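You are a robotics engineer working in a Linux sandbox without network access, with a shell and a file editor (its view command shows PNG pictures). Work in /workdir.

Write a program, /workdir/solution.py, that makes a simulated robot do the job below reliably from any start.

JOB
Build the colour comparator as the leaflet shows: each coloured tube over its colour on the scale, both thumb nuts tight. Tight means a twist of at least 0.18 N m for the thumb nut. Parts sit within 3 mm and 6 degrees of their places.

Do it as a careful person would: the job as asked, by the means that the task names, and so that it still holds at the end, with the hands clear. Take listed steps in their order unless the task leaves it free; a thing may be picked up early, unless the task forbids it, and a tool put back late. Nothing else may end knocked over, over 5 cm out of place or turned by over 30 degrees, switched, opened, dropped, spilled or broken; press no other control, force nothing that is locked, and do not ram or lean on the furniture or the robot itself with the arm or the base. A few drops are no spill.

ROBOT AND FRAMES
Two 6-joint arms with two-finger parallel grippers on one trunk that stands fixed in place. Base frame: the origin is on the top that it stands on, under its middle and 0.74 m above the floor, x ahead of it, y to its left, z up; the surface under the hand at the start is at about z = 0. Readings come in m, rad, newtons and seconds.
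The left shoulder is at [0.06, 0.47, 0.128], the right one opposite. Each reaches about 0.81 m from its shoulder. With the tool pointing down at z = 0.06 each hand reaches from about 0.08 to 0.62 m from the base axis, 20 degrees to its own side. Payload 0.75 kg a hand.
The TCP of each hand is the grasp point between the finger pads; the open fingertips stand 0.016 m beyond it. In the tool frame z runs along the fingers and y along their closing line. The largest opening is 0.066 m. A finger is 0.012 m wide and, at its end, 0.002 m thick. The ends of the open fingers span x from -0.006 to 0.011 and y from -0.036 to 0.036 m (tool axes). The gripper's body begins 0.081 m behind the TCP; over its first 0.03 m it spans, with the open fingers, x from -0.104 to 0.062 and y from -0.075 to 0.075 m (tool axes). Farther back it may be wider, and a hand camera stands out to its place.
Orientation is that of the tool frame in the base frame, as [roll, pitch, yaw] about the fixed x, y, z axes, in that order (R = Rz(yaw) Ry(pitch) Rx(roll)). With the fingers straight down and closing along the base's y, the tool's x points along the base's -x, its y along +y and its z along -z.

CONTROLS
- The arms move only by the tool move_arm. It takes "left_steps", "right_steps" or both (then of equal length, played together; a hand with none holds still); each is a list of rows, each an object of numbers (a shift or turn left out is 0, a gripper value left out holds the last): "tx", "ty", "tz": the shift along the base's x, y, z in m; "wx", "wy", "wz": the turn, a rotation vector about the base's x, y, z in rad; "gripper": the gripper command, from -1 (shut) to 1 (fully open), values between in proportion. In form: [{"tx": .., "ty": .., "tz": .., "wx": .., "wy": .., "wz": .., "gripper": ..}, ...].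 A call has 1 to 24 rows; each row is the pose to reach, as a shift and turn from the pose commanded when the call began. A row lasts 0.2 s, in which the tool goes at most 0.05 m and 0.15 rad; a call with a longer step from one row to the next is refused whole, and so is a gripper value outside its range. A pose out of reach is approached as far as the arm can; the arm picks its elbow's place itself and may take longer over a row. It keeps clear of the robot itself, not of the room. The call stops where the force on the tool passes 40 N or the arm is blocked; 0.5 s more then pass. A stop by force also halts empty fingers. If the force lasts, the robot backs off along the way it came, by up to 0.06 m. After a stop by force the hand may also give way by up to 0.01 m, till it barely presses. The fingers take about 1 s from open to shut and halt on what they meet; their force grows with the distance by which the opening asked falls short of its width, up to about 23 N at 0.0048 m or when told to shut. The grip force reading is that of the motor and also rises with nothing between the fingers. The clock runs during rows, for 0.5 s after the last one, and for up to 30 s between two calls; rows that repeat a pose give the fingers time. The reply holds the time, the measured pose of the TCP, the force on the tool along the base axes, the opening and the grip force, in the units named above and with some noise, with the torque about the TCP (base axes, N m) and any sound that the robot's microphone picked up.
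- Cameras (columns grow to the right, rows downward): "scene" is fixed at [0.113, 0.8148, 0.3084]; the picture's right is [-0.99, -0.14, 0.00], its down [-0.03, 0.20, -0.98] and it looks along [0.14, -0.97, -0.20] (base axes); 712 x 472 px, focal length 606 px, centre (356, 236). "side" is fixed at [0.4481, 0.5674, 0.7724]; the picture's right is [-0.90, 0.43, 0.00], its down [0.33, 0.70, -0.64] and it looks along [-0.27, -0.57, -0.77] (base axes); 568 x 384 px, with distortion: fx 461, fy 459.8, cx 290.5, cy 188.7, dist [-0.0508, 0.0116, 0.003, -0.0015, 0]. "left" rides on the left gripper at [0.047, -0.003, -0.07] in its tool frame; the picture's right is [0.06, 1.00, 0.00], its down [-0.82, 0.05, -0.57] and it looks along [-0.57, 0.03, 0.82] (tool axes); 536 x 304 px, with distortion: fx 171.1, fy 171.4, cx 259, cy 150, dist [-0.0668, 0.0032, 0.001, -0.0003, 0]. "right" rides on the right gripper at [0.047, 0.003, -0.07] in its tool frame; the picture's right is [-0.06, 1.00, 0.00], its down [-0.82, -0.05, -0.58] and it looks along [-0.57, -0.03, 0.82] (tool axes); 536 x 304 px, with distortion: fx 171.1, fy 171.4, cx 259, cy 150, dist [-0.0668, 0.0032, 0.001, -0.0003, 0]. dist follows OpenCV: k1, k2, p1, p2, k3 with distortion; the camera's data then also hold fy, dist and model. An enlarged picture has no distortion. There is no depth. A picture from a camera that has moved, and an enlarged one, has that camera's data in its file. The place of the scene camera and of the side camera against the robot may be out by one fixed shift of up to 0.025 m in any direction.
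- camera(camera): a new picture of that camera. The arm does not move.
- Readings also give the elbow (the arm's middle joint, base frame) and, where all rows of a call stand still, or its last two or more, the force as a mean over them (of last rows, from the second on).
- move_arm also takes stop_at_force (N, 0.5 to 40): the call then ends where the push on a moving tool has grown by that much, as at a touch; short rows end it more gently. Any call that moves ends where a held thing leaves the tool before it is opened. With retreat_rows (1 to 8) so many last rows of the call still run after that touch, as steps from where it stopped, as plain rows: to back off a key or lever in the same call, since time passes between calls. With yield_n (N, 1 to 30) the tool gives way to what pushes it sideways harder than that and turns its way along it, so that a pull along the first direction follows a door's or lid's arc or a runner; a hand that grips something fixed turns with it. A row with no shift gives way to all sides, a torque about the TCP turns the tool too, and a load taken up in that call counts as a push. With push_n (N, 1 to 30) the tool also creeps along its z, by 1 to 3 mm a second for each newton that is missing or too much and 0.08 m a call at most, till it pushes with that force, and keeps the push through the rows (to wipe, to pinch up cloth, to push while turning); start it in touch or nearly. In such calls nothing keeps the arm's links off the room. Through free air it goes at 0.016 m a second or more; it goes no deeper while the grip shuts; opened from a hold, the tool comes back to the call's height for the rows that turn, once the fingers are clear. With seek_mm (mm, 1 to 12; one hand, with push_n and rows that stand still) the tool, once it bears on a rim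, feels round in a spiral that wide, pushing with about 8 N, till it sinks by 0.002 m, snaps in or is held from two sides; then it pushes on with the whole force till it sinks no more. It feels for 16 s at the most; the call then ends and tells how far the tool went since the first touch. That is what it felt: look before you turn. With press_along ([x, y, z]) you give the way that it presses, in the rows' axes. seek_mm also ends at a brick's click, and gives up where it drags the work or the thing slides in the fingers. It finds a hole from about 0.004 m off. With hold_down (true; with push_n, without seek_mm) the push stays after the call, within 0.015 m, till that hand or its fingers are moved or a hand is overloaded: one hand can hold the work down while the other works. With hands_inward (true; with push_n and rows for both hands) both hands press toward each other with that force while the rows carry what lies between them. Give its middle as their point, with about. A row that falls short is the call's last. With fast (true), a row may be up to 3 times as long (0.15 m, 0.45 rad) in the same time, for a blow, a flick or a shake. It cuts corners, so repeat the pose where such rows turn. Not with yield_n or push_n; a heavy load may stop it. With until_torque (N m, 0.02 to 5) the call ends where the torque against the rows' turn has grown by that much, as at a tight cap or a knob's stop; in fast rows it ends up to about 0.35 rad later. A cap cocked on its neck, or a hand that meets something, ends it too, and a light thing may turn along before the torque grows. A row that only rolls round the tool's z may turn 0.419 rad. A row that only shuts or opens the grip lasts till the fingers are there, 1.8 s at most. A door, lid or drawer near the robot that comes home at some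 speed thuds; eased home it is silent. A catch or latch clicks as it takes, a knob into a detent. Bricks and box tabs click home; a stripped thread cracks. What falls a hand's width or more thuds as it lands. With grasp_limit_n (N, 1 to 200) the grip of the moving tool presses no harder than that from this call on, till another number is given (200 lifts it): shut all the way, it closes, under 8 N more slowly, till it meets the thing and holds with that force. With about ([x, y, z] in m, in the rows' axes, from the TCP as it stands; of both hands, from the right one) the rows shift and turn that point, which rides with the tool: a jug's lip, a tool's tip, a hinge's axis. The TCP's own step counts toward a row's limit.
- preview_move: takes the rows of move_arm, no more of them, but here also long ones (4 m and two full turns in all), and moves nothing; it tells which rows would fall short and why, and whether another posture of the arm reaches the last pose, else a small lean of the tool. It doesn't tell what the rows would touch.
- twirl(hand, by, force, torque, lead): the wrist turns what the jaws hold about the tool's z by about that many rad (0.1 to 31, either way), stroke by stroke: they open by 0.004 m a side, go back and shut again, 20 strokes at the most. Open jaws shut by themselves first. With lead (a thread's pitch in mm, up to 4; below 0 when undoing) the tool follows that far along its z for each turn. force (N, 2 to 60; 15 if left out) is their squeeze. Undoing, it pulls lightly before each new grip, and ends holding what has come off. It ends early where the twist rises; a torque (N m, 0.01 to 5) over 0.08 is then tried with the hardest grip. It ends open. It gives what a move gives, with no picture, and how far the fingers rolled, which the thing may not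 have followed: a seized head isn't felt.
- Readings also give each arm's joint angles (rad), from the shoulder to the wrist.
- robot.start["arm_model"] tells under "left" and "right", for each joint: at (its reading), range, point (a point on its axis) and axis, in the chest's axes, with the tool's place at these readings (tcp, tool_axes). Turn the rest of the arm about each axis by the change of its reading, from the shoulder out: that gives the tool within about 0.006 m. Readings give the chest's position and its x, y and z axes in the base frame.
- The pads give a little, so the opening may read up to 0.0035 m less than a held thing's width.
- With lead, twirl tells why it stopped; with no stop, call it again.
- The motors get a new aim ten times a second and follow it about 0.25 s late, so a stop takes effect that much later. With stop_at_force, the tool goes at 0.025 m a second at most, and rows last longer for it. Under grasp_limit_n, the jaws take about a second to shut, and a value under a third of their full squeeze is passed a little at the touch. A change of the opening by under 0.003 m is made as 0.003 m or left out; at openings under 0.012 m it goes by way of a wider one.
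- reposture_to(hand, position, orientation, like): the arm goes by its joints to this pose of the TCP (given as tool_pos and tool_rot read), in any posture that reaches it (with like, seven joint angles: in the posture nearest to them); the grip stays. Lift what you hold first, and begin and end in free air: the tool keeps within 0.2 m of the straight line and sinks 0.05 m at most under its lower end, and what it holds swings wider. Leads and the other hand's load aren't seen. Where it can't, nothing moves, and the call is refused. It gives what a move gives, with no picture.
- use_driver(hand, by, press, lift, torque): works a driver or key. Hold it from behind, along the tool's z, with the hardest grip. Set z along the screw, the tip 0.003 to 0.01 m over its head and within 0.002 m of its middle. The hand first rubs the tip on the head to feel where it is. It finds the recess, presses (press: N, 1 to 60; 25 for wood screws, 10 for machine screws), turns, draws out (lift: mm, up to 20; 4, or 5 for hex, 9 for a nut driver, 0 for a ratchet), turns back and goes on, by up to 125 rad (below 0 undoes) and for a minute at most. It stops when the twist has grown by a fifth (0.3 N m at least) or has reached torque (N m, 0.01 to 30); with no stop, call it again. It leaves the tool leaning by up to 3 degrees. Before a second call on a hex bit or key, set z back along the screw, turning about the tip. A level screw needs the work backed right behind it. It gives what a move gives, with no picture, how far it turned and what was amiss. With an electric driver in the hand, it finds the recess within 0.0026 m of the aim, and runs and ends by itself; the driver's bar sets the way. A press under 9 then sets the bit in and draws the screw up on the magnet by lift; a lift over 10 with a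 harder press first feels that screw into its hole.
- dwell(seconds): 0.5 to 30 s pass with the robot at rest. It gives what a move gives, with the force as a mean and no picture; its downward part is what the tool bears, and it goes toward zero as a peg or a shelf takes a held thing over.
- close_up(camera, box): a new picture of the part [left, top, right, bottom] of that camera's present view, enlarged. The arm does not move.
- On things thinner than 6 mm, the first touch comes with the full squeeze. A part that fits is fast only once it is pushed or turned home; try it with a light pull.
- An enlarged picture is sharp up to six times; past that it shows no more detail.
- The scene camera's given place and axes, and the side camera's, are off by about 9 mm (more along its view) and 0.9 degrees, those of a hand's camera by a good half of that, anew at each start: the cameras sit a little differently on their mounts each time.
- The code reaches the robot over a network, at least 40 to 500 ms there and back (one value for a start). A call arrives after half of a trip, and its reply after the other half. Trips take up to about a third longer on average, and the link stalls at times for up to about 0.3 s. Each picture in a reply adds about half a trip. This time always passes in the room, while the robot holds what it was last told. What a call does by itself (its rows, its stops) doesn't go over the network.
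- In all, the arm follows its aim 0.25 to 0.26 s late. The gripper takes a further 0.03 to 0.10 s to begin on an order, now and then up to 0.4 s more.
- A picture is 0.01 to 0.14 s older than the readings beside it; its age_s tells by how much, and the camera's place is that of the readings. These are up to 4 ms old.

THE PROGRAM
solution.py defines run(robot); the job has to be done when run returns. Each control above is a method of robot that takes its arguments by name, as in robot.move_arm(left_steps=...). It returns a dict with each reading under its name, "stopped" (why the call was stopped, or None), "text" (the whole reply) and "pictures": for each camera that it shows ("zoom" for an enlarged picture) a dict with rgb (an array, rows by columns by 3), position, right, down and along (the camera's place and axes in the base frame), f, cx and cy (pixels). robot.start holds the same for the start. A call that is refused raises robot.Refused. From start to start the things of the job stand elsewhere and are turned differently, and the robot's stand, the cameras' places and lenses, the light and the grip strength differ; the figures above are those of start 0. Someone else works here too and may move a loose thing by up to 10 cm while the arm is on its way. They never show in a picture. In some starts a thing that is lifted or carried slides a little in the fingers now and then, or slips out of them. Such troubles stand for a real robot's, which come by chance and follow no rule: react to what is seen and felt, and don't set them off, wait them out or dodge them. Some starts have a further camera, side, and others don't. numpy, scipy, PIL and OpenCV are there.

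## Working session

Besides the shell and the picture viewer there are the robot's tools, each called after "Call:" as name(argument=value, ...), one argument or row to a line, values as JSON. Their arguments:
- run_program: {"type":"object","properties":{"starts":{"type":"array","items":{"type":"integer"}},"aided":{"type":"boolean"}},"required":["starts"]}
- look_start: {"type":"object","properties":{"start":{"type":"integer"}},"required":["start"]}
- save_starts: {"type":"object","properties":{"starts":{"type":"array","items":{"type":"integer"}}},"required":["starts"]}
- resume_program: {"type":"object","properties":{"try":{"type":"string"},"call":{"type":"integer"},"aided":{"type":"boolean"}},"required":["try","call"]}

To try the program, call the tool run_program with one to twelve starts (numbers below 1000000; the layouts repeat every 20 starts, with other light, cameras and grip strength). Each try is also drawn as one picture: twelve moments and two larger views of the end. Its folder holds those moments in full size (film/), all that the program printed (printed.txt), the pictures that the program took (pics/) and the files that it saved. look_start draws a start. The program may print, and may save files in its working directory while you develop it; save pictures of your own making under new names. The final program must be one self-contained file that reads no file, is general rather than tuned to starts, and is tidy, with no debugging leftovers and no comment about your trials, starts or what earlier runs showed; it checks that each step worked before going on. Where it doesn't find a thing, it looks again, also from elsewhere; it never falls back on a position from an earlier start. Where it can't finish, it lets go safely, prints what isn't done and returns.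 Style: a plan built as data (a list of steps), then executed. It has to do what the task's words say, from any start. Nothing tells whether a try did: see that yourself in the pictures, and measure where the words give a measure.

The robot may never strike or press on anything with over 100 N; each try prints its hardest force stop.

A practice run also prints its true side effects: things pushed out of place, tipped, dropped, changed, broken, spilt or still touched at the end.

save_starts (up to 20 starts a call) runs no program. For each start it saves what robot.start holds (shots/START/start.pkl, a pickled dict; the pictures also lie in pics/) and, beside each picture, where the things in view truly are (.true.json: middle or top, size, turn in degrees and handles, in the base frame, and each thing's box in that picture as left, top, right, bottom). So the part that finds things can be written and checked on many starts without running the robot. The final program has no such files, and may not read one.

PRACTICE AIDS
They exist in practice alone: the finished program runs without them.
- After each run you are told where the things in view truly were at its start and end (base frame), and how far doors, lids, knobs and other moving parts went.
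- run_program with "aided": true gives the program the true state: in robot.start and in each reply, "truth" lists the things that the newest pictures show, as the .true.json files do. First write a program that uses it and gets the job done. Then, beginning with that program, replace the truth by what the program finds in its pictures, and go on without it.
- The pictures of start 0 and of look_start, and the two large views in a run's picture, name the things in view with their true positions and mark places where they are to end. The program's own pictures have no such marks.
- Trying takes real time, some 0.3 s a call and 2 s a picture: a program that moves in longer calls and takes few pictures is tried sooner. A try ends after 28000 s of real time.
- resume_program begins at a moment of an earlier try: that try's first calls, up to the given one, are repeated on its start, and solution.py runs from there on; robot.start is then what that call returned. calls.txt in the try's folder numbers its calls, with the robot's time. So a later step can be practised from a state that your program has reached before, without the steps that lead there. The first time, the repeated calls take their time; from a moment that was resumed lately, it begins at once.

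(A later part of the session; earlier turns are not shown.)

```bash
cd /workdir && sed -n 1,260p src/h_handling.py
```

```text
# ---------------------------------------------------------------- picking and placing

SHORT_ENDINGS = (0, 2, 4, 8, 12)


def easiest(grasps, strain):
    """The least sum of awkwardness and strain that one of the grasps has, and that grasp."""
    best = np.inf, None
    for grasp, cost in zip(*grasps):
        if cost < best[0] - 0.3 and (total := cost + strain(grasp)) < best[0]:
            best = total, grasp
    return best


def leading_end(tool):
    """Which end of a long part, +1 or -1 along x, the camera of a tool with this pose looks toward."""
    return -1 if tool[0, 0] > 0 else 1


class Insertion:
    """Brings the part that an arm holds into a seat, with a look after every move."""

    def __init__(self, scene, arm, seat):
        self.scene, self.arm, self.part, self.seat, self.entry = scene, arm, arm.held, seat, seat.entry
        grasp = inv(self.part.relative())
        for self.short in SHORT_ENDINGS:
            strain = scene.ways_to_put(arm, self.part, grasp, seat, self.short)
            if np.isfinite(strain.min()):
                break
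        else:
            raise Trouble(f"the {self.part.name} cannot be seated from this grasp")
        note('short', self.short, 'strain %.1f' % strain.min())
        self.symmetry = self.part.kind.symmetries()[strain.argmin()]
        self.lead = leading_end(self.symmetry @ grasp)
        self.cameras, self.watched_from, self.aside = [arm], [], np.eye(4)

    def goal(self, stage):
        return self.seat.pose() @ self.aside @ self.entry.pose(stage, self.lead) @ self.symmetry

    def tool_for(self, stage):
        return self.goal(stage) @ inv(self.part.relative())

    def miss(self, stage):
        """By how many mm both ends of the part lie off a stage, in the seat's axes."""
        ends = np.array([(side * self.entry.span / 2 * MM, 0, 0) for side in (-1, 1)])
        out = (apply(self.part.pose(), ends) - apply(self.goal(stage), ends)) @ self.seat.pose()[:3, :3] / MM  # dev
        note('miss', stage, out.ravel()[:6 if self.entry.span else 3], 'lean %.1f' % (lean(inv(self.goal(stage)) @ self.part.pose()) / DEG), 'sd', '%.2f' % self.doubt())
        return (apply(self.part.pose(), ends) - apply(self.goal(stage), ends)) @ self.seat.pose()[:3, :3] / MM

    def lag(self, stage):
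        """By how many mm the leading end has stayed beside a stage, and either end above it."""
        miss = self.miss(stage)
        return np.r_[miss[int(self.lead > 0), :2], miss[:, 2].max()]

    def stuck(self, stage):
        lag = self.lag(stage)
        return lag[2] > self.entry.lag or np.abs(lag[:2]).max() > self.entry.play

    def doubt(self):
        """The standard deviation, in mm, of where the part lies across the seat."""
        estimator = self.scene.filter
        _, jacobian = estimator.predict(self.seat.holder or self.arm, [self.part])
        return np.sqrt(np.linalg.eigvalsh(jacobian[:2] @ estimator.cov @ jacobian[:2].T).max()) / MM

    def move(self, stage, speed, free=False):
        self.arm.slide(self.tool_for(stage), speed, free)

    def wiggle(self, stage):
        """Press on toward a stage and a little past it, in a small circle."""
        x, y, z = self.seat.pose()[:3, :3] @ np.clip(self.lag(stage), (-2, -2, 0), (2, 2, 5)) * MM
        angle = np.arange(11) * np.pi / 4
        radius = np.r_[0, np.full(9, 1.2), 0] * MM
        circle = shift(radius * np.cos(angle) - x, radius * np.sin(angle) - y, -z)
        self.arm.follow(circle @ self.tool_for(stage), 0.02, rest=1, free=False)

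    def watch(self):
        """Look with the other hand's camera too, from a place where it has not been yet."""
        other = self.arm.partner
        if self.seat.holder:
            other.grip(FULL_GAP)
            with suppress(NoWay):
                self.scene.go_to_view(other, self.part.position(), [self.part, self.seat.holder], (0.2, 0.26, 0.33), self.watched_from)
                self.cameras = [self.arm, other]
        self.watched_from.append(other.q)
        self.look()

    def look(self):
        """See where the part lies against its seat."""
        scene, part, holder = self.scene, self.part, self.seat.holder
        if not part.kind.fills(self.arm.gap) and np.hypot(*self.miss(self.entry.gate)[0, :2]) < 20:
            part.seat = self.seat
        scene.check_fingers(self.arm, part)
        shots = {eyes: scene.photograph(eyes, part.spots()) for eyes in self.cameras}
        if holder and not (scene.seeing(shots, holder, spread_of((0.15, 0.15, 0), (0, 0, 0.05)))
                           or scene.seeing(shots, holder, scene.NUDGE, tries=16)):
            raise scene.missing(holder)
        scene.see_held(part, shots)

    def line_up(self):
        """Come down to the gate, always from above so that the joints trail alike, till the aim is good."""
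        for attempt in range(7):
            self.move(self.entry.hover, 0.04, free=True)
            self.move(self.entry.gate, 0.025, free=True)
            self.look()
            if self.doubt() > 0.55 and len(self.watched_from) < 3:
                note('doubt', self.doubt())
                self.watch()
            if np.hypot(*self.miss(self.entry.gate)[:, :2].T).max() < self.entry.tolerance * (1 + 0.15 * attempt):
                return

    def sink(self):
        """Go in stage by stage. Where the part sticks, draw it out again and return False."""
        for stage in self.entry.inside:
            self.move(stage, 0.02)
            self.look()
            if self.stuck(stage):
                note('WIGGLE')
                self.wiggle(stage)
                self.look()
            if self.stuck(stage):
                rise = self.miss(self.entry.gate)[:, 2].min() * -MM
                self.arm.slide(shift(z=rise + 3 * MM) @ self.arm.pose(), 0.03)
                note('JAM')
                return False
        self.move((0, 0, self.short + 2, 0), 0.04)
        self.move((0, 0, self.short or -3, 0), 0.02)
        return True

    def run(self):
        scene, arm, holder = self.scene, self.arm, self.seat.holder
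        scene.make_way(arm)
        scene.go_to(arm, self.tool_for(self.entry.above), rest=1)
        note('own view', holder and scene.view_merit(arm, self.tool_for(self.entry.gate), [holder]))
        if holder and (self.entry.watched or arm.shunned or scene.view_merit(arm, self.tool_for(self.entry.gate), [holder]) < -0.7):
            self.watch()
        else:
            self.look()
        for jams in range(5):
            self.line_up()
            if self.sink():
                return
            if len(self.cameras) == 1 or jams % 2:
                self.watch()
            self.aside = shift(*scene.random.normal(size=2) * 0.25 * jams * MM)
        raise Trouble(f"the {self.part.name} did not go in")


class Handler(Surveyor):
    """Picks parts up and puts them into their seats."""

    HOVER = 35 * MM
    MIDDLE = (0.24, 0)
    MOST_LEAN = 62 * DEG

    # -- choosing

    def strain(self, arm, tools, gap, ignore):
        """How awkward each way (a row of tool poses) is for the arm; infinite where it cannot go."""
        ignore = [*ignore, *arm.partner.body()]
        joints, room = arm.solve(tools)
        room = room.min(1) * (np.pi - lean(tools[:, 0]) < self.MOST_LEAN)
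        strain = np.where(room > 0.03, 0.05 / (room + 0.02).clip(0.01) + 0.25 * np.abs(joints[:, 0, 3])
                          + 0.03 * np.abs(joints[:, 0, 5]) + likeness(joints[:, 0], arm.shunned), np.inf)
        from_foot = np.linalg.norm(apply(tools[:, 0], arm.shape.corners)[..., :2] - arm.kin.shoulder[:2], axis=-1).min(1)
        strain += 3 * ramp(-from_foot, -0.125, -0.095)
        spare = np.full(len(tools), np.inf)
        for stage in range(tools.shape[1]):
            open_ways = np.flatnonzero(np.isfinite(strain) & (spare > 1 * MM))
            if len(open_ways):
                found = self.clearance(arm, tools[open_ways, stage], gap, carrying=[], ignore=ignore)
                spare[open_ways] = np.minimum(spare[open_ways], found)
        return np.where(spare > 1 * MM, strain + 4 * MM / spare.clip(1 * MM), np.inf)

    def ways_to_take(self, arm, part, place, grasp):
        """The strain of taking the part from a place with this grasp, for each of its symmetries."""
        tools = place @ part.kind.symmetries() @ grasp
        top = max(self.HOVER, part.seat.entry.hover[2] * MM)
        return self.strain(arm, shift(z=np.array([0, 0.5, 1]) * top) @ tools[:, None], part.kind.opening * MM, [part])

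    def ways_to_put(self, arm, part, grasp, seat, short=0):
        """The strain of seating the part from this grasp, or of ending so many mm short, for each of its symmetries."""
        stages = (0, 0, short, 0), seat.entry.gate, seat.entry.above
        ways = [seat.pose() @ [seat.entry.pose(stage, leading_end(tool)) for stage in stages] @ tool
                for tool in part.kind.symmetries() @ grasp]
        return self.strain(arm, np.array(ways), (part.kind.width + 8) * MM, [part])

    def grasp_to_put(self, arm, part, seat, side):
        return easiest(part.kind.grasps(side), lambda grasp: self.ways_to_put(arm, part, grasp, seat).min())

    def choose_grasp(self, part, place, seat):
        """The least strain with which the part gets from a place to the seat, the grasp, and the arm that takes it.
        Only where no grasp serves for the whole way is the part to be taken anew."""
        def taking(arm, grasp):
            return self.ways_to_take(arm, part, place, grasp).min()

        def whole_way(arm, grasp):
            strain = taking(arm, grasp)
            return strain if np.isinf(strain) else strain + self.ways_to_put(arm, part, grasp, seat).min()

        options = [(*easiest(part.kind.grasps(), partial(whole_way, arm)), arm) for arm in self.arms]
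        if all(grasp is None for _, grasp, _ in options):
            for arm, side in product(self.arms, part.kind.sides):
                strain, grasp = easiest(part.kind.grasps(side), partial(taking, arm))
                onward = self.grasp_to_put(arm.partner, part, seat, -side)[0] if side else 0
                options.append((10 + strain + onward, grasp, arm))
        return min(options, key=lambda option: option[0])

    # -- checking

    def jostle(self, part):
        """Allow for a touch on the part having shifted what it stands in."""
        for holder in part.with_holder()[:-1]:
            holder.blur(spread_of((0.5, 0.5, 0), (0, 0, 0.15)))

    def spot(self, arm, part):
        """Look at a standing part and its holder, allowing for a small shift. Tells whether it was seen."""
        views, frames = self.photograph(arm, part.spots()), part.with_holder()
        if part in self.register(arm, views, frames, 8, share=0.6):
            return True
        part.blur(part.kind.seated * 1.5)
        frames[0].blur(self.NUDGE)
        return part in self.register(arm, views, frames, 16)

    def aim_at(self, arm, part):
        if not self.spot(arm, part):
            raise self.missing(part)

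    def seeing(self, shots, frame, noise, **options):
        """Allow for the frame having moved by this noise. Returns the arms whose views then show it."""
        frame.blur(noise)
        return [arm for arm, views in shots.items() if self.register(arm, views, [frame], **options)]

    def see_held(self, part, shots):
        """See how a part lies in the fingers. Where a camera disagrees, see if it has slid far."""
        agreed = self.seeing(shots, part, part.pad_noise((0.7, 0.03, 0.7), (0.03, 0.7, 0.03)))
        if len(agreed) < len(shots):
            before = part.local, self.filter.state.copy(), self.filter.cov.copy()
            anew = self.seeing({arm: shots[arm] for arm in sorted(shots, key=agreed.count)}, part,
                               part.pad_noise((4, 0.03, 4), (0.03, 5, 0.03)), tries=24, share=0.6 if agreed else 0.5)
            note('ANEW', len(agreed), len(anew))
            if len(anew) <= len(agreed):
                part.local, self.filter.state, self.filter.cov = before
            if not agreed + anew:
                raise Trouble(f"the {part.name} is not seen in the fingers")

    def check_fingers(self, arm, part):
        if not part.kind.fills(arm.gap):
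            raise Trouble(f"the {part.name} is not between the fingers")

    def sits(self, arm, part, seat):
        """Whether the part is seen in the seat: a round one at a glance from where the arm is, else on a closer search."""
        self.jostle(part)
        glance = part.kind.round and part in self.look(arm, part.with_holder(), part.spots(), tries=8, share=0.62)
        note('seated', glance, mmdeg(inv(seat.pose()) @ part.pose()))
        return glance and seat.holds(part) or self.confirm_in(part, seat) and seat.holds(part)

    # -- taking and leaving
```

```bash
cd /workdir && sed -n 261,490p src/h_handling.py; cat src/i_job.py
```

```text
    def close_on(self, arm, part, grasp):
        """From above the grasp, come down by sight and take hold of the part."""
        self.aim_at(arm, part)
        arm.slide(shift(z=20 * MM) @ part.pose() @ grasp, 0.06, free=True)
        self.aim_at(arm, part)
        arm.slide(part.pose() @ grasp, 0.04)
        note('grasp err', mmdeg(inv(part.pose() @ grasp) @ arm.pose()))
        arm.grip(0)
        self.check_fingers(arm, part)
        off = to_twist(inv(grasp) @ inv(part.pose()) @ arm.pose()) * (1, 0, 1, 0, 1, 0)
        self.jostle(part)
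        if part.parent is None:
            part.seat = Seat(None, part.footing(), FLAT)
        part.put(arm, inv(grasp @ from_twist(off)), np.zeros(6))
        part.blur(part.pad_noise((1, 0.25, 1), (0.4, 1.5, 0.3)))
        arm.held, arm.setbacks = part, 0

    def check_hold(self, arm):
        self.check_fingers(arm, arm.held)
        self.look(arm, [arm.held], arm.held.spots())

    def pick(self, part, seat):
        """Lift the part in a grasp that suits its way to the seat."""
        strain, grasp, arm = self.choose_grasp(part, part.pose(), seat)
        if np.isinf(strain):
            raise Trouble(f"no arm can bring the {part.name} to its place")
        note('==', part.name.replace(' ', '_'), arm.name, 'strain %.1f' % strain, 'tilt %.0f' % (180 - lean(grasp) / DEG), 'at', grasp[:3, 3] / MM)
        self.make_way(arm)
        arm.grip(part.kind.opening * MM, grasp_limit_n=200)
        strain = self.ways_to_take(arm, part, part.pose(), grasp)
        spins = part.kind.symmetries()[np.argsort(strain)[:np.isfinite(strain).sum()]]
        part.spin(spins[self.go_to_any(arm, shift(z=self.HOVER) @ part.pose() @ spins @ grasp, 1, self.HOVER)])
        self.close_on(arm, part, grasp)
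        arm.slide(shift(z=part.seat.entry.hover[2] * MM) @ arm.pose(), 0.06)
        self.check_hold(arm)
        note('in hand', mmdeg(part.relative() @ grasp), 'gap %.1f' % (arm.gap / MM))

    def hand_over(self, giver, seat):
        """Pass a long part to the other hand, high above the middle of the bench."""
        part, taker = giver.held, giver.partner
        side = np.sign(inv(part.relative())[0, 3])
        grasp = self.grasp_to_put(taker, part, seat, -side)[1]
        if grasp is None:
            raise Trouble(f"the {taker.name} arm cannot take the {part.name} over")
        note('relay', taker.name, 'tilt %.0f' % (180 - lean(grasp) / DEG), 'at', grasp[:3, 3] / MM)
        self.make_way(giver)
        taker.grip(part.kind.opening * MM, grasp_limit_n=200)
        across = turn(2, side * np.sign(giver.kin.shoulder[1]) * np.pi / 2)
        self.go_to(giver, pose(across, (*self.MIDDLE, 0.15)) @ inv(part.relative()), rest=1)
        self.check_fingers(giver, part)
        with suppress(NoWay):
            self.go_to_view(taker, part.position(), [part], (0.24, 0.3))
        part.blur(part.pad_noise((1, 0.03, 1), (0.03, 3, 0.03)))
        self.see_held(part, {arm: self.photograph(arm, part.spots()) for arm in (taker, giver)})
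        self.go_to(taker, shift(z=self.HOVER) @ part.pose() @ grasp, rest=1)
        self.close_on(taker, part, grasp)
        giver.held = None
        giver.grip(part.kind.opening * MM)
        giver.slide(giver.pose() @ shift(z=-40 * MM), 0.06)
        self.check_hold(taker)
        note('in hand', mmdeg(part.relative() @ grasp), 'gap %.1f' % (taker.gap / MM))

    def let_go(self, arm, seat):
        arm.relax()
        arm.grip((arm.held.kind.width + 9) * MM)
        arm.held.settle(seat)
        arm.held = None
        arm.slide(shift(z=25 * MM) @ arm.pose(), 0.06)
        arm.synchronise()

    def place(self, arm, seat):
        part = arm.held
        Insertion(self, arm, seat).run()
        self.let_go(arm, seat)
        if not self.sits(arm, part, seat):
            raise self.missing(part)

    def transfer(self, part, seat):
        """Bring a part from where it stands, or from the hand that holds it, into the seat."""
        if part.parent not in self.arms and part.seat is seat and self.sits(self.free_arm(part.position()), part, seat):
            return
        for _ in range(5):
            if part.parent not in self.arms:
                self.pick(part, seat)
            arm, grasp = part.parent, inv(part.relative())
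            if any(np.isfinite(self.ways_to_put(arm, part, grasp, seat, short).min()) for short in SHORT_ENDINGS):
                return self.place(arm, seat)
            if 0 in part.kind.sides:
                note('relay')
                self.set_down(arm, self.MIDDLE, lambda place: self.choose_grasp(part, place, seat)[0])
            elif part.kind.sides:
                self.hand_over(arm, seat)
        raise Trouble(f"the {part.name} cannot be seated from this grasp")

    def set_down(self, arm, near, onward=lambda place: 0):
        """Leave what an arm holds on a free spot of the bench, as upright as the grasp allows: near a point (x, y),
        and where the strain of going onward is small."""
        part = arm.held
        x, y, yaw = self.random.uniform((0.12, -0.4, -np.pi), (0.48, 0.4, np.pi), (2000, 3)).T
        for rest in part.kind.rests:
            places = shift(x, y) @ part.shape.lying(yaw, rest * DEG)
            tools = places @ inv(part.relative())
            free = np.flatnonzero((np.pi - lean(tools) < self.MOST_LEAN) & (arm.solve(tools)[1] > 0.15))[:400]
            free = free[self.clearance(arm, shift(z=20 * MM) @ tools[free], FULL_GAP, ignore=arm.partner.body()) > 18 * MM]
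            ways = shift(z=np.array([0, 25]) * MM) @ tools[free, None]
            strain = self.strain(arm, ways, part.kind.opening * MM, [part]) + 8 * np.hypot(x[free] - near[0], y[free] - near[1])
            if np.isfinite(strain).any():
                break
        else:
            raise NoWay(f"there is no free spot for the {part.name}")
        best = np.argsort(strain)[:min(np.isfinite(strain).sum(), 16)]
        best = free[sorted(best, key=lambda index: strain[index] + onward(places[free[index]]))]
        self.make_way(arm)
        place = places[best[self.go_to_any(arm, shift(z=25 * MM) @ tools[best], 1, 25 * MM)]]
        note('set down', rest, mmdeg(place)[:3], 'onward', onward(place))
        arm.slide(shift(z=-5 * MM) @ place @ inv(part.relative()), 0.02)
        self.let_go(arm, Seat(None, place, FLAT))

    def withdraw(self, arm):
        """Free an arm from whatever it was at, and raise it till it is clear."""
        arm.synchronise()
        if arm.held and not arm.held.kind.fills(arm.gap):
            arm.held.settle(arm.held.seat)
            arm.held = None
        if not arm.held and arm.gap < 32 * MM:
            arm.grip(arm.gap + 12 * MM, grasp_limit_n=200)
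        tools = shift(z=np.arange(0, 0.14, 0.01)) @ arm.pose()
        tools = tools[:1 + np.cumprod(arm.solve(tools[1:])[1] > 0.03).sum()]
        clear = np.flatnonzero(self.clearance(arm, tools, ignore=arm.partner.body()) > 12 * MM)
        best = clear[0] if len(clear) else len(tools) - 1
        if best:
            arm.slide(tools[best], 0.05)


# ---------------------------------------------------------------- turning nuts

class Tightening:
    """Screws a nut that stands on its stud down into a seat, by strokes of the last joint of the handier arm."""

    def __init__(self, scene, nut, seat):
        self.scene, self.nut, self.seat = scene, nut, seat
        rolls = {arm: self.free_roll(arm) for arm in scene.arms}
        self.arm = max(rolls, key=lambda arm: len(rolls[arm]) - 30 * np.linalg.norm(arm.kin.shoulder - nut.position()))
        self.tools = rolls[self.arm]
        if len(self.tools) < 5:
            raise Trouble("no arm has room to turn the nut")
        self.first, self.last = self.arm.solve(self.tools[[0, -1]])[0][:, 5]
        note('tighten', self.arm.name, 'roll %.1f %.1f' % (self.first, self.last), 'lean %.0f' % (180 - lean(self.tools[0]) / DEG))

    def round_head(self, rotation):
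        """The tool pose with this rotation from which the fingertips close on the nut's head."""
        return pose(rotation, self.nut.position((0, 0, 10.5))) @ shift(z=-11.5 * MM)

    def free_roll(self, arm):
        """Tool poses for the longest roll that this arm can make; near the end of its reach the tool leans a little."""
        x, y, _ = self.nut.position() - arm.kin.shoulder
        for tilt in np.arange(8) * DEG:
            tool = self.round_head(pointing(np.arctan2(y, x), tilt))
            if arm.solve(shift(z=15 * MM) @ tool)[1] > 0.15:
                break
        tools = tool @ pose(turn(2, np.linspace(-2.8, 2.8, 29) - arm.solve(tool)[0][5]))
        spare = self.scene.clearance(arm, tools, 40 * MM, ignore=self.scene.riders(self.seat.holder) + arm.partner.body())
        free = (spare > 10 * MM) & (arm.solve(shift(z=15 * MM) @ tools)[1] > 0.03)
        return max((tools[run[free[run]]] for run in np.split(np.arange(len(tools)), np.flatnonzero(~free))), key=len)

    def take_hold(self, roll, **options):
        """Roll the open fingers back, bring the wrist's axis onto the stud, and shut them on the nut's head."""
        scene, arm, axes = self.scene, self.arm, self.tools[0]
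        arm.roll(roll, 0.4)
        for attempt in range(4):
            self.nut.blur(spread_of((0.05, 0.05, 0.7), 0))
            scene.jostle(self.nut)
            scene.aim_at(arm, self.nut)
            goal = self.round_head(axes[:3, :3] @ turn(2, heading(inv(axes) @ arm.pose())))
            note('centre', (arm.position() - goal[:3, 3]) / MM)
            if np.linalg.norm((arm.position() - goal[:3, 3]) * (1, 1, 0.5)) < (1.3 + 0.3 * attempt) * MM:
                break
            arm.slide(goal, 0.04)
            arm.relax()
        arm.grip(0, **options)
        scene.check_fingers(arm, self.nut)

    def run_down(self):
        """Turn the nut with a light grip, stroke by stroke, till it meets the bar. Returns the idle torque."""
        arm, idle, turned = self.arm, [], 0
        while turned < 70:
            self.take_hold(self.first, grasp_limit_n=10)
            reply = arm.roll(self.last, 0.3, until_torque=0.1)
            self.scene.check_fingers(arm, self.nut)
            turned += max(arm.q[5] - self.first, 1)
            height = (inv(self.seat.pose()) @ self.nut.pose())[2, 3] / MM
            note('stroke', 'turned %.1f height %.1f' % (turned, height), reply[arm.name + "_moment"][2], (reply['stopped'] or '')[:18])
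            arm.grip(38 * MM, grasp_limit_n=200)
            if not reply["stopped"]:
                idle.append(reply[arm.name + "_moment"][2])
                continue
            arm.synchronise()
            if height < 2.5:
                return np.median(idle or [0.06])
        raise Trouble("the nut does not run down")

    def pull_tight(self, idle):
        """Turn the nut on with the full grip, in small steps, till the twist is well above what is asked."""
        arm = self.arm
        for _ in range(3):
            self.take_hold(self.first + self.scene.random.uniform(0, 0.5))
            twists = [0, 0]
            while len(twists) < 27 and np.mean(twists[-2:]) < 1.4 * TIGHT:
                reply = arm.send(np.tile(arm.aim + (0, 0, 0, 0, 0, 0.03), (2, 1)))
                twists.append(reply[arm.name + "_moment"][2] - idle)
            note('twists', np.array(twists[2:]), 'friction', idle)
            self.scene.check_fingers(arm, self.nut)
            arm.relax()
            arm.grip(38 * MM)
            if np.convolve(twists, (0.5, 0.5)).max() > 1.25 * TIGHT:
                return
        raise Trouble("the nut did not come tight")

    def run(self):
        scene, arm = self.scene, self.arm
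        scene.make_way(arm)
        arm.grip(38 * MM, grasp_limit_n=200)
        scene.go_to(arm, shift(z=15 * MM) @ self.tools[0], rest=1)
        self.pull_tight(self.run_down())
        arm.slide(shift(z=18 * MM) @ arm.pose(), 0.06)
        arm.synchronise()
        if not scene.sits(arm, self.nut, self.seat):
            raise scene.missing(self.nut)


# ---------------------------------------------------------------- the job

class Job(Handler):
    """The kit of the colour comparator, and the actions that the plan is made of."""

    TRIES = 7

    def __init__(self, robot):
        super().__init__(robot)
        self.leaflet = self.add("leaflet", leaflet_shape())
        self.block = self.add("comparator block", block_shape())
        self.rack = self.add("tube rack", rack_shape())
        rest = self.add("parts rest", rest_shape())
        self.add_part("top bar", BAR, Seat.on(rest, (0, 0, 14), FLAT), spread_of(0.3, (0.2, 0.05, 0.1)))
        self.add_part("screen", SCREEN, Seat.on(rest, (0, 48, 4), CLIPS), spread_of(0.3, (1, 0.05, 0.1)))
        self.tubes = [self.add_part("long cell", CELL, Seat.on(self.rack, (x, y, RACK_FLOOR_Z), RACK_HOLE),
                                    spread_of(0.3, (0.4, 0.4, 0.01))) for x, y in RACK_HOLES]
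        nuts = [self.add_part("thumb nut", NUT, Seat(None, np.eye(4), FLAT), np.zeros(6)) for _ in range(2)]
        self.sought = {self.leaflet: Sought("pale", 0.35, (-126, -53), xs=(0.38, 0.72), ys=(-0.22, 0.22), back=0),
                       self.block: Sought("dark", 0.3, (0, 180), turned(0, 180)),
                       self.rack: Sought("grey", 0.3, (0, 90), turned(0, 90)),
                       rest: Sought("grey", 0.25, (0, 360), turned(0, 180)),
                       **dict.fromkeys(nuts, Sought("brass", 0.08, alike=toppled(NUT.shape, 7), ys=(-0.58, 0.58)))}
        self.lost = list(self.sought)
        self.seats, self.chosen = {}, {}

    # -- finding

    def look_around(self):
        for arm in self.arms:
            self.register(arm, self.photograph(arm), arm.fingers, tries=12)
            arm.synchronise()
        self.survey()

    def find_leaflet(self):
        """The leaflet is only in the way, as are the wall and whatever else stands in line with its back."""
        self.lose(self.leaflet)
        places = self.candidates(self.leaflet)
        if not places:
            self.survey(stray=1)
            raise Trouble("the leaflet was not found")
        self.leaflet.put(None, places[0], np.zeros(6))
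        self.lost.remove(self.leaflet)
        x = places[0][0, 3] / MM
        self.background.shape = boxes_shape(((x + 25, 2000), (-900, 900), (0, 150)),
                                            ((x + 100, 2000), (-900, 900), (0, 900)))

    def find_all(self, name):
        for thing in [thing for thing in self.lost if thing.name == name]:
            self.find(thing)

    def calibrate_arm(self, name):
        self.calibrate(self.left if name == "left" else self.right, self.block)

    def sort_tubes(self):
        """Name the tubes in the rack by their colours; the two clear ones are the long cells."""
        caps = [[(x + dx, y + dy, RACK_FLOOR_Z + TUBE_LENGTH - 3) for dx in (-4, 0, 4) for dy in (-4, 0, 4)]
                for x, y in RACK_HOLES]
        for colour, index in self.read_colours(self.rack, caps, (0, 0, 1)).items():
            tube = self.tubes[index]
            tube.name, tube.kind, tube.shape = f"{colour} tube", TUBE, TUBE.shape

    def read_scale(self):
        """Learn from the scale which pocket takes which colour, and lay out all seats on the block."""
        patches = [[(x + dx, SCALE_Y, SCALE_Z + dz) for dx in (-4, 4) for dz in np.arange(-3, 3.1, 0.5)] for x in POCKET_X]
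        places = {colour: ((POCKET_X[index], ROW_Y, FLOOR_Z), POCKET)
                  for colour, index in self.read_colours(self.block, patches, (0, -0.77, 0.64)).items()}
        note('scale', [(name, place[0][0]) for name, place in places.items()], [tube.name for tube in self.tubes])
        places.update({"slot": ((0, SLOT_Y, FLOOR_Z), SLOT),
                       "posts": ((0, ROW_Y, BAR_Z), STUDS),
                       "left stud": ((-STUD_X, ROW_Y, BAR_Z + BAR_HEIGHT + THREAD_START), THREAD),
                       "right stud": ((STUD_X, ROW_Y, BAR_Z + BAR_HEIGHT + THREAD_START), THREAD),
                       "test": ((CELL_X[0], ROW_Y, FLOOR_Z), BAR_HOLE),
                       "blank": ((CELL_X[1], ROW_Y, FLOOR_Z), BAR_HOLE)})
        self.seats = {name: Seat.on(self.block, *place) for name, place in places.items()}

    # -- building

    def install(self, name, place):
        """Put a part of this name, the handier if there are two, into its place on the block."""
        seat = self.seats[place]
        if place not in self.chosen:
            parts = [thing for thing in self.things if thing.name == name and thing not in self.chosen.values()]
            self.chosen[place] = min(parts, key=lambda part: len(parts) > 1 and self.choose_grasp(part, part.pose(), seat)[0])
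        self.transfer(self.chosen[place], seat)

    def screw_tight(self, place):
        nut, seat = self.chosen[place], self.seats[place]
        if nut.parent is not self.block:
            self.transfer(nut, seat)
        Tightening(self, nut, replace(seat, local=seat.local @ shift(z=-THREAD_START * MM))).run()

    # -- troubles

    def perform(self, step):
        """Carry a step out. After a trouble, take stock and try again, in other postures."""
        for arm in self.arms:
            arm.shunned = []
        for attempt in range(self.TRIES):
            try:
                if attempt:
                    self.recover()
                return step.action(self, *step.arguments)
            except (Trouble, self.robot.Refused) as trouble:
                note('TROUBLE', trouble)
                print("trouble:", trouble)  # dev
                if attempt == self.TRIES - 1:
                    raise Trouble(str(trouble)) from trouble
                for arm in self.arms:
                    arm.shunned.append(arm.q)

    def recover(self):
        """Free the arms and look for what is in doubt. A part whose grasp has failed twice is put back, to be taken anew."""
        for arm in self.arms:
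            self.withdraw(arm)
        if self.doubted:
            self.stand_back()
        for thing in list(self.doubted):
            self.find_again(thing)
        for arm in self.arms:
            arm.setbacks += 1
            if arm.held and arm.setbacks % 2 == 0:
                self.place(arm, arm.held.seat)

    def give_up(self):
        """Put what is in hand back, or else down on the bench, and take the hands clear."""
        self.doubted = []
        for arm in self.arms:
            for leave in (lambda: self.place(arm, arm.held.seat), lambda: self.set_down(arm, arm.position())):
                with suppress(Trouble, self.robot.Refused):
                    self.withdraw(arm)
                    if arm.held:
                        leave()
        with suppress(Trouble, self.robot.Refused):
            self.stand_back()


@dataclass(frozen=True)
class Step:
    goal: str
    action: object
    arguments: tuple = ()


PLAN = [
    Step("look the bench over", Job.look_around),
    Step("find the leaflet", Job.find_leaflet),
    Step("find the comparator block", Job.find_all, ("comparator block",)),
    *(Step(f"calibrate the {name} arm", Job.calibrate_arm, (name,)) for name in ("left", "right")),
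    Step("place the leaflet more exactly", Job.find_leaflet),
    *(Step(f"find each {name}", Job.find_all, (name,)) for name in ("tube rack", "parts rest", "thumb nut")),
    Step("tell the tubes apart", Job.sort_tubes),
    Step("read the colour scale", Job.read_scale),
    Step("stand the screen in its slot", Job.install, ("screen", "slot")),
    *(Step(f"put the {colour} tube over its colour", Job.install, (f"{colour} tube", colour)) for colour in HUES),
    Step("lay the top bar on the posts", Job.install, ("top bar", "posts")),
    Step("set a thumb nut on the left stud", Job.install, ("thumb nut", "left stud")),
    Step("screw the left thumb nut tight", Job.screw_tight, ("left stud",)),
    Step("set a thumb nut on the right stud", Job.install, ("thumb nut", "right stud")),
    Step("screw the right thumb nut tight", Job.screw_tight, ("right stud",)),
    Step("put a long cell in at TEST", Job.install, ("long cell", "test")),
    Step("put a long cell in at BLANK", Job.install, ("long cell", "blank")),
    Step("take the hands clear", Job.stand_back),
]


def run(robot):
    job = Job(robot)
    for number, step in enumerate(PLAN):
        note('STEP', step.goal)
        try:
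            job.perform(step)
        except Trouble as trouble:
            job.give_up()
            print(f"Stopped: {trouble}. Not done: " + "; ".join(left.goal for left in PLAN[number:]) + ".")
            return
    print("The colour comparator is built.")
```

```bash
cd /workdir && cat dev/hooks.py dev/main.py dev/flip.py dev/flipfake.py; cat t18.py; cat t17.py; cat fakeall.sh ff.py sub.py nt.sh
```

```text
# ======== dev hooks
import pickle, time, os, traceback
np.set_printoptions(precision=2,suppress=True,linewidth=200)
DEV=dict(n=0,dir='.',draw=True,log=[],calls=0,verbose=True)
def note(*a):
    s=' '.join(str(x) for x in a); open(DEV['dir']+'/notes.txt','a').write('[%d] %s\n'%(DEV['calls'],s))
def mmdeg(T): return to_twist(T)/spread_of(1,1)
class Recorder:
    def __init__(s,robot): s.r=robot; s.start=robot.start; s.Refused=robot.Refused; s.truth={}; s.keep(robot.start); DEV['log'].append(('start',{},robot.start)); [p.update(tag=(0,c)) for c,p in robot.start['pictures'].items()]
    def keep(s,r):
        if r.get('truth') is not None: s.last_truth=r['truth']
    def __getattr__(s,name):
        f=getattr(s.r,name)
        def call(**k):
            r=f(**k); DEV['calls']+=1; s.keep(r)
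            for c,p in r.get('pictures',{}).items(): p['tag']=(DEV['calls'],c)
            r2=dict(r); name=='preview_move' and r2.pop('truth',None); r2['pictures']={c:{**p,'rgb':cv2.imencode('.png',p['rgb'])[1]} for c,p in r.get('pictures',{}).items()}
            DEV['log'].append((name,k,r2)); return r
        return call
    def save(s): pickle.dump(DEV['log'],open(DEV['dir']+'/log.pkl','wb')); pickle.dump(DEV.get('fits'),open(DEV['dir']+'/fits.pkl','wb'))
def overlay(view,items,k=2,gamma=0.75):
    im=cv2.resize((255*(view.image[:,:,::-1]/255)**gamma).astype(np.uint8),None,fx=k,fy=k,interpolation=cv2.INTER_CUBIC)
    for place,edges in items:
        px,n,rows,tol=view.edge_rows(place,*edges)
        if not len(px): continue
        off,st=view.nearest_edges(px,n,2.5*tol)
        for u,o,w,t in zip(px,off,st,tol):
            cv2.circle(im,tuple(((u+.5)*k*16-8).astype(int)),18,(0,255,0) if w>0 and abs(o)<t else (0,0,255),-1,cv2.LINE_AA,4)
    return im
def wire(view,im,place,shape,k=2,col=(255,0,255)):
    X=apply(place,shape.skin if len(shape.skin) else shape.corners); ok=view.shows(X)
    for u in view.project(X[ok]): cv2.circle(im,tuple(((u+.5)*k).astype(int)),2,col,-1)
_vinit=View.__init__
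def vinit(self,p): _vinit(self,p); self.tag=p.get('tag')
View.__init__=vinit
_solve=EdgeFit.solve
def solve_dbg(self,tries,random):
    t=time.process_time(); out=_solve(self,tries,random); seen,ag=out.poses,out.agreement
    tw=np.concatenate([to_twist(inv(self.places[f])@T) for f,T in zip(self.frames,seen)]); DEV['n']+=1
    note('fit %d'%DEV['n'],'%.1fs'%(time.process_time()-t),' | '.join('%s %.2f/%.2f/%d d%s'%(f.name,*a,np.round(tw[b]/spread_of(1,1),1)) for f,a,b in zip(self.frames,ag,self.blocks)))
    F=list(self.places); DEV.setdefault('fits',[]).append(dict(n=DEV['n'],call=DEV['calls'],views=[v.tag for v in self.views],spread=self.spread,frames=[F.index(f) for f in self.frames],seen=seen,ag=ag,
        places=[(f.name,self.places[f],f.slots is not None,F.index(f.parent) if f.parent in F else None,float(f.shape.centre[1])) for f in F]))
    if DEV['draw']:
        E=self.edges(tw); ims=[cv2.resize(overlay(v,list(zip(seen,E))),(1072,608)) for v in self.views]
        if len(ims)%2 and len(ims)>1: ims.append(ims[0]*0)
        M=ims[0] if len(ims)==1 else np.vstack([np.hstack(ims[i:i+2]) for i in range(0,len(ims),2)])
        cv2.imwrite(DEV['dir']+'/fit%03d.jpg'%DEV['n'],M,[cv2.IMWRITE_JPEG_QUALITY,88])
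    return out
EdgeFit.solve=solve_dbg
def true_frame(t): return pose(turn(2,t['yaw']*DEG),(t['centre'][0],t['centre'][1],t['foot_top_z'][0]))
def truths(T,name): return [t for t in T if t['name']==name]
class FakeRobot:
    class Refused(Exception): pass
    def __init__(s,n): s.start=pickle.load(open('shots/%d/start.pkl'%n,'rb'))
def layout_truth(n):
    import glob,json; T={}
    for f in glob.glob('shots/%d/pics/*.true.json'%n):
        for t in json.load(open(f))['things']: T[(t['name'],tuple(t['centre']))]=t
    return list(T.values())
def unpack(r):
    return {**r,'pictures':{c:{**p,'rgb':p['rgb'] if p['rgb'].ndim==3 else cv2.imdecode(p['rgb'],1)} for c,p in r.get('pictures',{}).items()}}
class Replay:
    class Refused(Exception): pass
    def __init__(s,run): s.L=pickle.load(open(run+'/log.pkl','rb')); s.start=s.L[0][2]; s.i=0
    def __getattr__(s,name):
        def call(**k):
            s.i+=1
            if s.i>=len(s.L) or s.L[s.i][0]!=name: raise SystemExit('replay ends at %d: %s'%(s.i,name))
            return unpack(s.L[s.i][2])
        return call
class Stub:
    def __init__(s,name,shape,slots): s.name,s.shape,s.slots,s.parent=name,shape,slots,None
    rides_on=Frame.rides_on
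_SH={}
def shape_by_name(name,side=0):
    key=(name,side>0 if name=='finger' else 0)
    if key not in _SH:
        _SH[key]=(finger_shape(1 if side>0 else -1) if name=='finger' else palm_shape() if name in('left','right') else link_shape(300,35) if name=='limb' else stand_shape([(0.06,0.47,0.128),(0.06,-0.47,0.128)]) if name in('','stand')
          else CELL.shape if 'cell' in name else TUBE.shape if 'tube' in name else globals()[name.split()[-1]+'_shape']())
    return _SH[key]
_LOGS={}
def old_fit(run,rec,shapes={},at_seen=True):
    if run not in _LOGS: _LOGS[run]=pickle.load(open(run+'/log.pkl','rb'))
    views=[View(unpack(_LOGS[run][i][2])['pictures'][c]) for i,c in rec['views']]
    F=[Stub(n,shapes.get(n) or shape_by_name(n,side),slice(0,6) if sl else None) for n,T,sl,par,side in rec['places']]
    for f,p in zip(F,rec['places']): f.parent=None if p[3] is None else F[p[3]]
    places={f:p[1] for f,p in zip(F,rec['places'])}; frames=[F[i] for i in rec['frames']]
    if at_seen: places.update(zip(frames,rec['seen']))
    return EdgeFit(views,frames,places,rec['spread'])
def old_fits(run): return pickle.load(open(run+'/fits.pkl','rb'))
def doubt(I):
    if I.seat.holder is None: return ''
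    (T,),J=I.scene.filter.predict(I.seat.holder,[I.part]); C=J@I.scene.filter.cov@J.T
    return np.round(np.sqrt(np.linalg.eigvalsh(C[:2,:2]).max())/MM,2)
def guarded(body):
    def run(robot):
        R=Recorder(robot)
        try: body(R)
        except Exception: print(traceback.format_exc()[-900:])
        R.save(); print('calls',DEV['calls'],'cpu %.0f'%time.process_time())
    return run
run=guarded(run)
def stage(job,nut,tilts,rests,nxt=None):
    seat=job.seats['left stud']
    def onward(place):
        k=nut.kind; nut.kind=replace(NUT,tilts=nxt or NUT.tilts); s=job.choose_grasp(nut,place,seat)[0]; nut.kind=k; return s
    nut.kind=replace(NUT,tilts=tilts,rests=rests)
    try: job.pick(nut,seat); job.set_down(nut.parent,job.MIDDLE,onward)
    except Trouble as e:
        note('TROUBLE staging',e); job.withdraw(job.left); job.withdraw(job.right)
    nut.kind=NUT
    if nut.parent is None: job.doubted=[nut]; job.find_again(nut); note('STAGED %.0f'%(lean(nut.pose())/DEG))
def body(robot):
    job=Job(robot)
    for step in PLAN[:9]: job.perform(step)
    job.seats={n:Seat.on(job.block,(s*STUD_X,ROW_Y,BAR_Z+BAR_HEIGHT+THREAD_START),THREAD) for n,s in(('left stud',-1),('right stud',1))}
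    nuts=[t for t in job.things if t.name=='thumb nut']
    for nut,stud in zip(nuts,job.seats):
        note('STEP stage')
        job.chosen[stud]=nut
        for k in range(5):
            t=lean(nut.pose())/DEG
            if t>150 or nut.parent: break
            if t<60: stage(job,nut,(49,-41),(90,-90),(139,-131))
            else: stage(job,nut,(139,-131),(180,))
        note('STEP recover')
        job.perform(Step('x',Job.install,('thumb nut',stud)))
    job.stand_back()
run=guarded(body)
import sys; sys.path.insert(0,'dev')
from fake import *
for n in map(int,sys.argv[1:]):
    R=Sim(n); R.r['n']=n; W=Recorder(R); W.r=R
    R.n=n; job=Job(W); note('####',n); rng=np.random.default_rng(n)
    for step in PLAN[:11]: job.perform(step)
    for t in job.things:
        if t.name=='screen': t.settle(job.seats['slot'])
        if t.name=='top bar': t.settle(job.seats['posts'])
        if t.name.endswith(' tube'): t.settle(job.seats[t.name.split()[0]])
    for nut,tilt in zip([t for t in job.things if t.name=='thumb nut'],(180,90) if n%2 else (90,180)):
        place=shift(*nut.position()[:2])@nut.shape.lying(rng.uniform(0,7),tilt*DEG); nut.settle(Seat(None,place,FLAT))
    for stud in('left stud','right stud'):
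        t0=time.process_time()
        try: job.install('thumb nut',stud)
        except Trouble as e: note('TROUBLE',e); break
        note('CPU %.0f'%(time.process_time()-t0))
from sol import *
import sol,glob,collections; EdgeFit.solve=sol._solve
run='runs/028_start89'
for f in old_fits(run):
    if f['call'] in(127,198,208) and f['ag'][0][0]>0.78:
        base=[p[1] for p in f['places'] if p[0]==''][0]; P=inv(base)@f['seen'][0]; print(f['call'],apply(P,NUT.shape.centre)/MM,P[:3,2],f['ag'][0])
def shp(rh,nh,nhub,nhead=40):
    shape=Shape(0.7)
    for z in (5, NUT_HEIGHT): shape.ring(0,0,z,13,nhead)
    shape.ring(0,0,0,8,nhub); shape.ring(0,0,0,rh,nh); shape.ring(0,0,15,3.3,nh)
    shape.drum(0,0,(5,15),13,5); shape.post(0,0,(5,15),13,7); shape.post(0,0,(0,5),8.2,7); return shape
S=shp(4,32,12,32); rng=np.random.default_rng(0); D=collections.defaultdict(list)
for run in sorted(glob.glob('runs/026_start6[0-4]')):
    for f in old_fits(run):
        fr=[f['places'][i] for i in f['frames']]; k=[i for i,p in enumerate(fr) if p[0]=='thumb nut']
        if k and f['ag'][k[0]][0]>0.6:
            k=k[0]; par='bench' if fr[k][3] is None else f['places'][fr[k][3]][0]; par=par if par not in('left','right') else 'held own' if par==f['views'][0][1] else 'held other'
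            D[par].append((*f['ag'][k][:2],*old_fit(run,f,{'thumb nut':S}).solve(1,rng).agreement[k][:2]))
    sol._LOGS.clear()
for k,v in D.items(): print(k,len(v),'p2',np.percentile(v,2,axis=0),'p10',np.percentile(v,10,axis=0),'med',np.median(v,0))
from sol import *
import re,sys,collections
DEV['draw']=False; DEV['dir']='v'; EdgeFit.solve=_solve if '_solve' in globals() else EdgeFit.solve
import sol; EdgeFit.solve=sol._solve
def shp(rh,nh,nhub,nhead=40):
    shape=Shape(0.7)
    for z in (5, NUT_HEIGHT): shape.ring(0,0,z,13,nhead)
    shape.ring(0,0,0,8,nhub); shape.ring(0,0,0,rh,nh); shape.ring(0,0,15,3.3,nh)
    shape.drum(0,0,(5,15),13,5); shape.post(0,0,(5,15),13,7); shape.post(0,0,(0,5),8.2,7); return shape
S=[shp(4,24,12),shp(4,32,12,32)][int(sys.argv[1])]
rng=np.random.default_rng(0); out=collections.defaultdict(list)
for run in ('runs/028_start80','runs/028_start89'):
    F=collections.defaultdict(list)
    for f in old_fits(run):
        if f['places'][f['frames'][0]][0]=='thumb nut': F[f['call']].append(f)
    L=pickle.load(open(run+'/log.pkl','rb'))
    for c,fs in F.items():
        if len(fs)!=19: continue
        r=fs[0]; base=[p[1] for p in r['places'] if p[0]==''][0]; P=inv(base)@r['places'][r['frames'][0]][1]
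        t=min(truths(L[c][2]['truth']+L[c-1][2]['truth'],'thumb nut') or [dict(centre=P[:3,3],tilt=-1)],key=lambda t:np.hypot(*(t['centre'][:2]-P[:2,3])))
        d=inv(base)[:3,3]-t['centre']; ang=np.arccos(d[2]/np.linalg.norm(d))/DEG
        tight=np.sqrt(r['spread'][0,0])<0.005
        if not tight: continue
        cl=np.zeros(4)
        for k,f in enumerate(fs):
            if t['tilt']!=90 and k not in(0,1,18,2,4,6,8): continue
            fit=old_fit(run,f,{'thumb nut':S},at_seen=False).solve(10,rng); tl=lean(inv(base)@fit.poses[0])/DEG
            j=0 if tl<25 else 1 if tl<70 else 2 if tl<135 else 3; cl[j]=max(cl[j],fit.clarity)
        out[t['tilt']].append('%d@%.0f:%s'%(c,ang,'/'.join('%.0f'%(100*x) for x in cl)))
for k,v in sorted(out.items()): print(k,*v)
#!/bin/bash
export OMP_NUM_THREADS=1 OPENBLAS_NUM_THREADS=1
mkdir -p v/f0 v/f1
a=(); b=(); i=0; for n in "$@"; do if ((i++%2)); then b+=($n); else a+=($n); fi; done
FD=v/f0 python3 dev/fake.py ${a[@]} > v/f0/out.txt 2>&1 & FD=v/f1 python3 dev/fake.py ${b[@]} > v/f1/out.txt 2>&1; wait
grep -h -A12 -E 'Traceback|Stopped|File' v/f?/out.txt
python3 - <<'PY'
import re
for d in('v/f0','v/f1'):
    out=''
    for l in open(d+'/notes.txt'):
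        l=l.split('] ',1)[1].strip()
        if l.startswith('####'): out+='\n'+l.split()[-1]+':'
        elif l.startswith('=='):
            w=l.split(); out+=' %s/%s%s/%s'%(w[1][:3],w[2][0].upper(),w[6] if w[6]!='0' else '',w[4])
            if w[1] in('screen','top_bar'): out+='@'+l.split('[')[1].split()[0]
        elif l.startswith('TROUBLE'): out+=' !!'+l[8:]+'!!'
        elif l.startswith('tighten'): out+=' T'+l[8].upper()+l.split('roll')[1].replace(' -2.8 2.8','').replace(' lean 0','')
        elif l.startswith('VIEW'): out+=' v'+l.split()[-1]
        elif l.startswith('relay'): out+=' RELAY'
    print(out)
PY
for d in('v/f0','v/f1'):
    out=''
    for l in open(d+'/notes.txt'):
        l=l.split('] ',1)[1].strip(); w=l.split()
        if l.startswith('####'): out+='\n'+w[-1]+':'
        elif l.startswith('=='): out+=' %s%s/%s'%(w[2][0].upper(),w[6],w[4])
        elif l.startswith('TROUBLE'): out+=' !!'+l[8:]+'!!'
        elif l.startswith('set down'): out+=' ->%s(%.1f)'%(w[2],float(w[-1]))
        elif l.startswith('CPU'): out+=' [%ss] |'%w[1]
    print(out)
def sub(p,a,b,n=1):
    p=p if '/' in p else 'src/'+p
    s=open(p).read(); assert s.count(a)>=1,(p,a); assert n!=1 or s.count(a)==1,('multiple',p,a); open(p,'w').write(s.replace(a,b))
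#!/bin/bash
# nt.sh run from-pattern to-pattern: compact notes
sed -n "/$2/,/$3/p" runs/$1/notes.txt | sed -E 's/ +/ /g; s/\[ /[/g; s/ \]/]/g; s/-0\.( |\])/0\1/g; s/ 0\.( |\])/ 0\1/g' | cut -c1-${4:-170}
```

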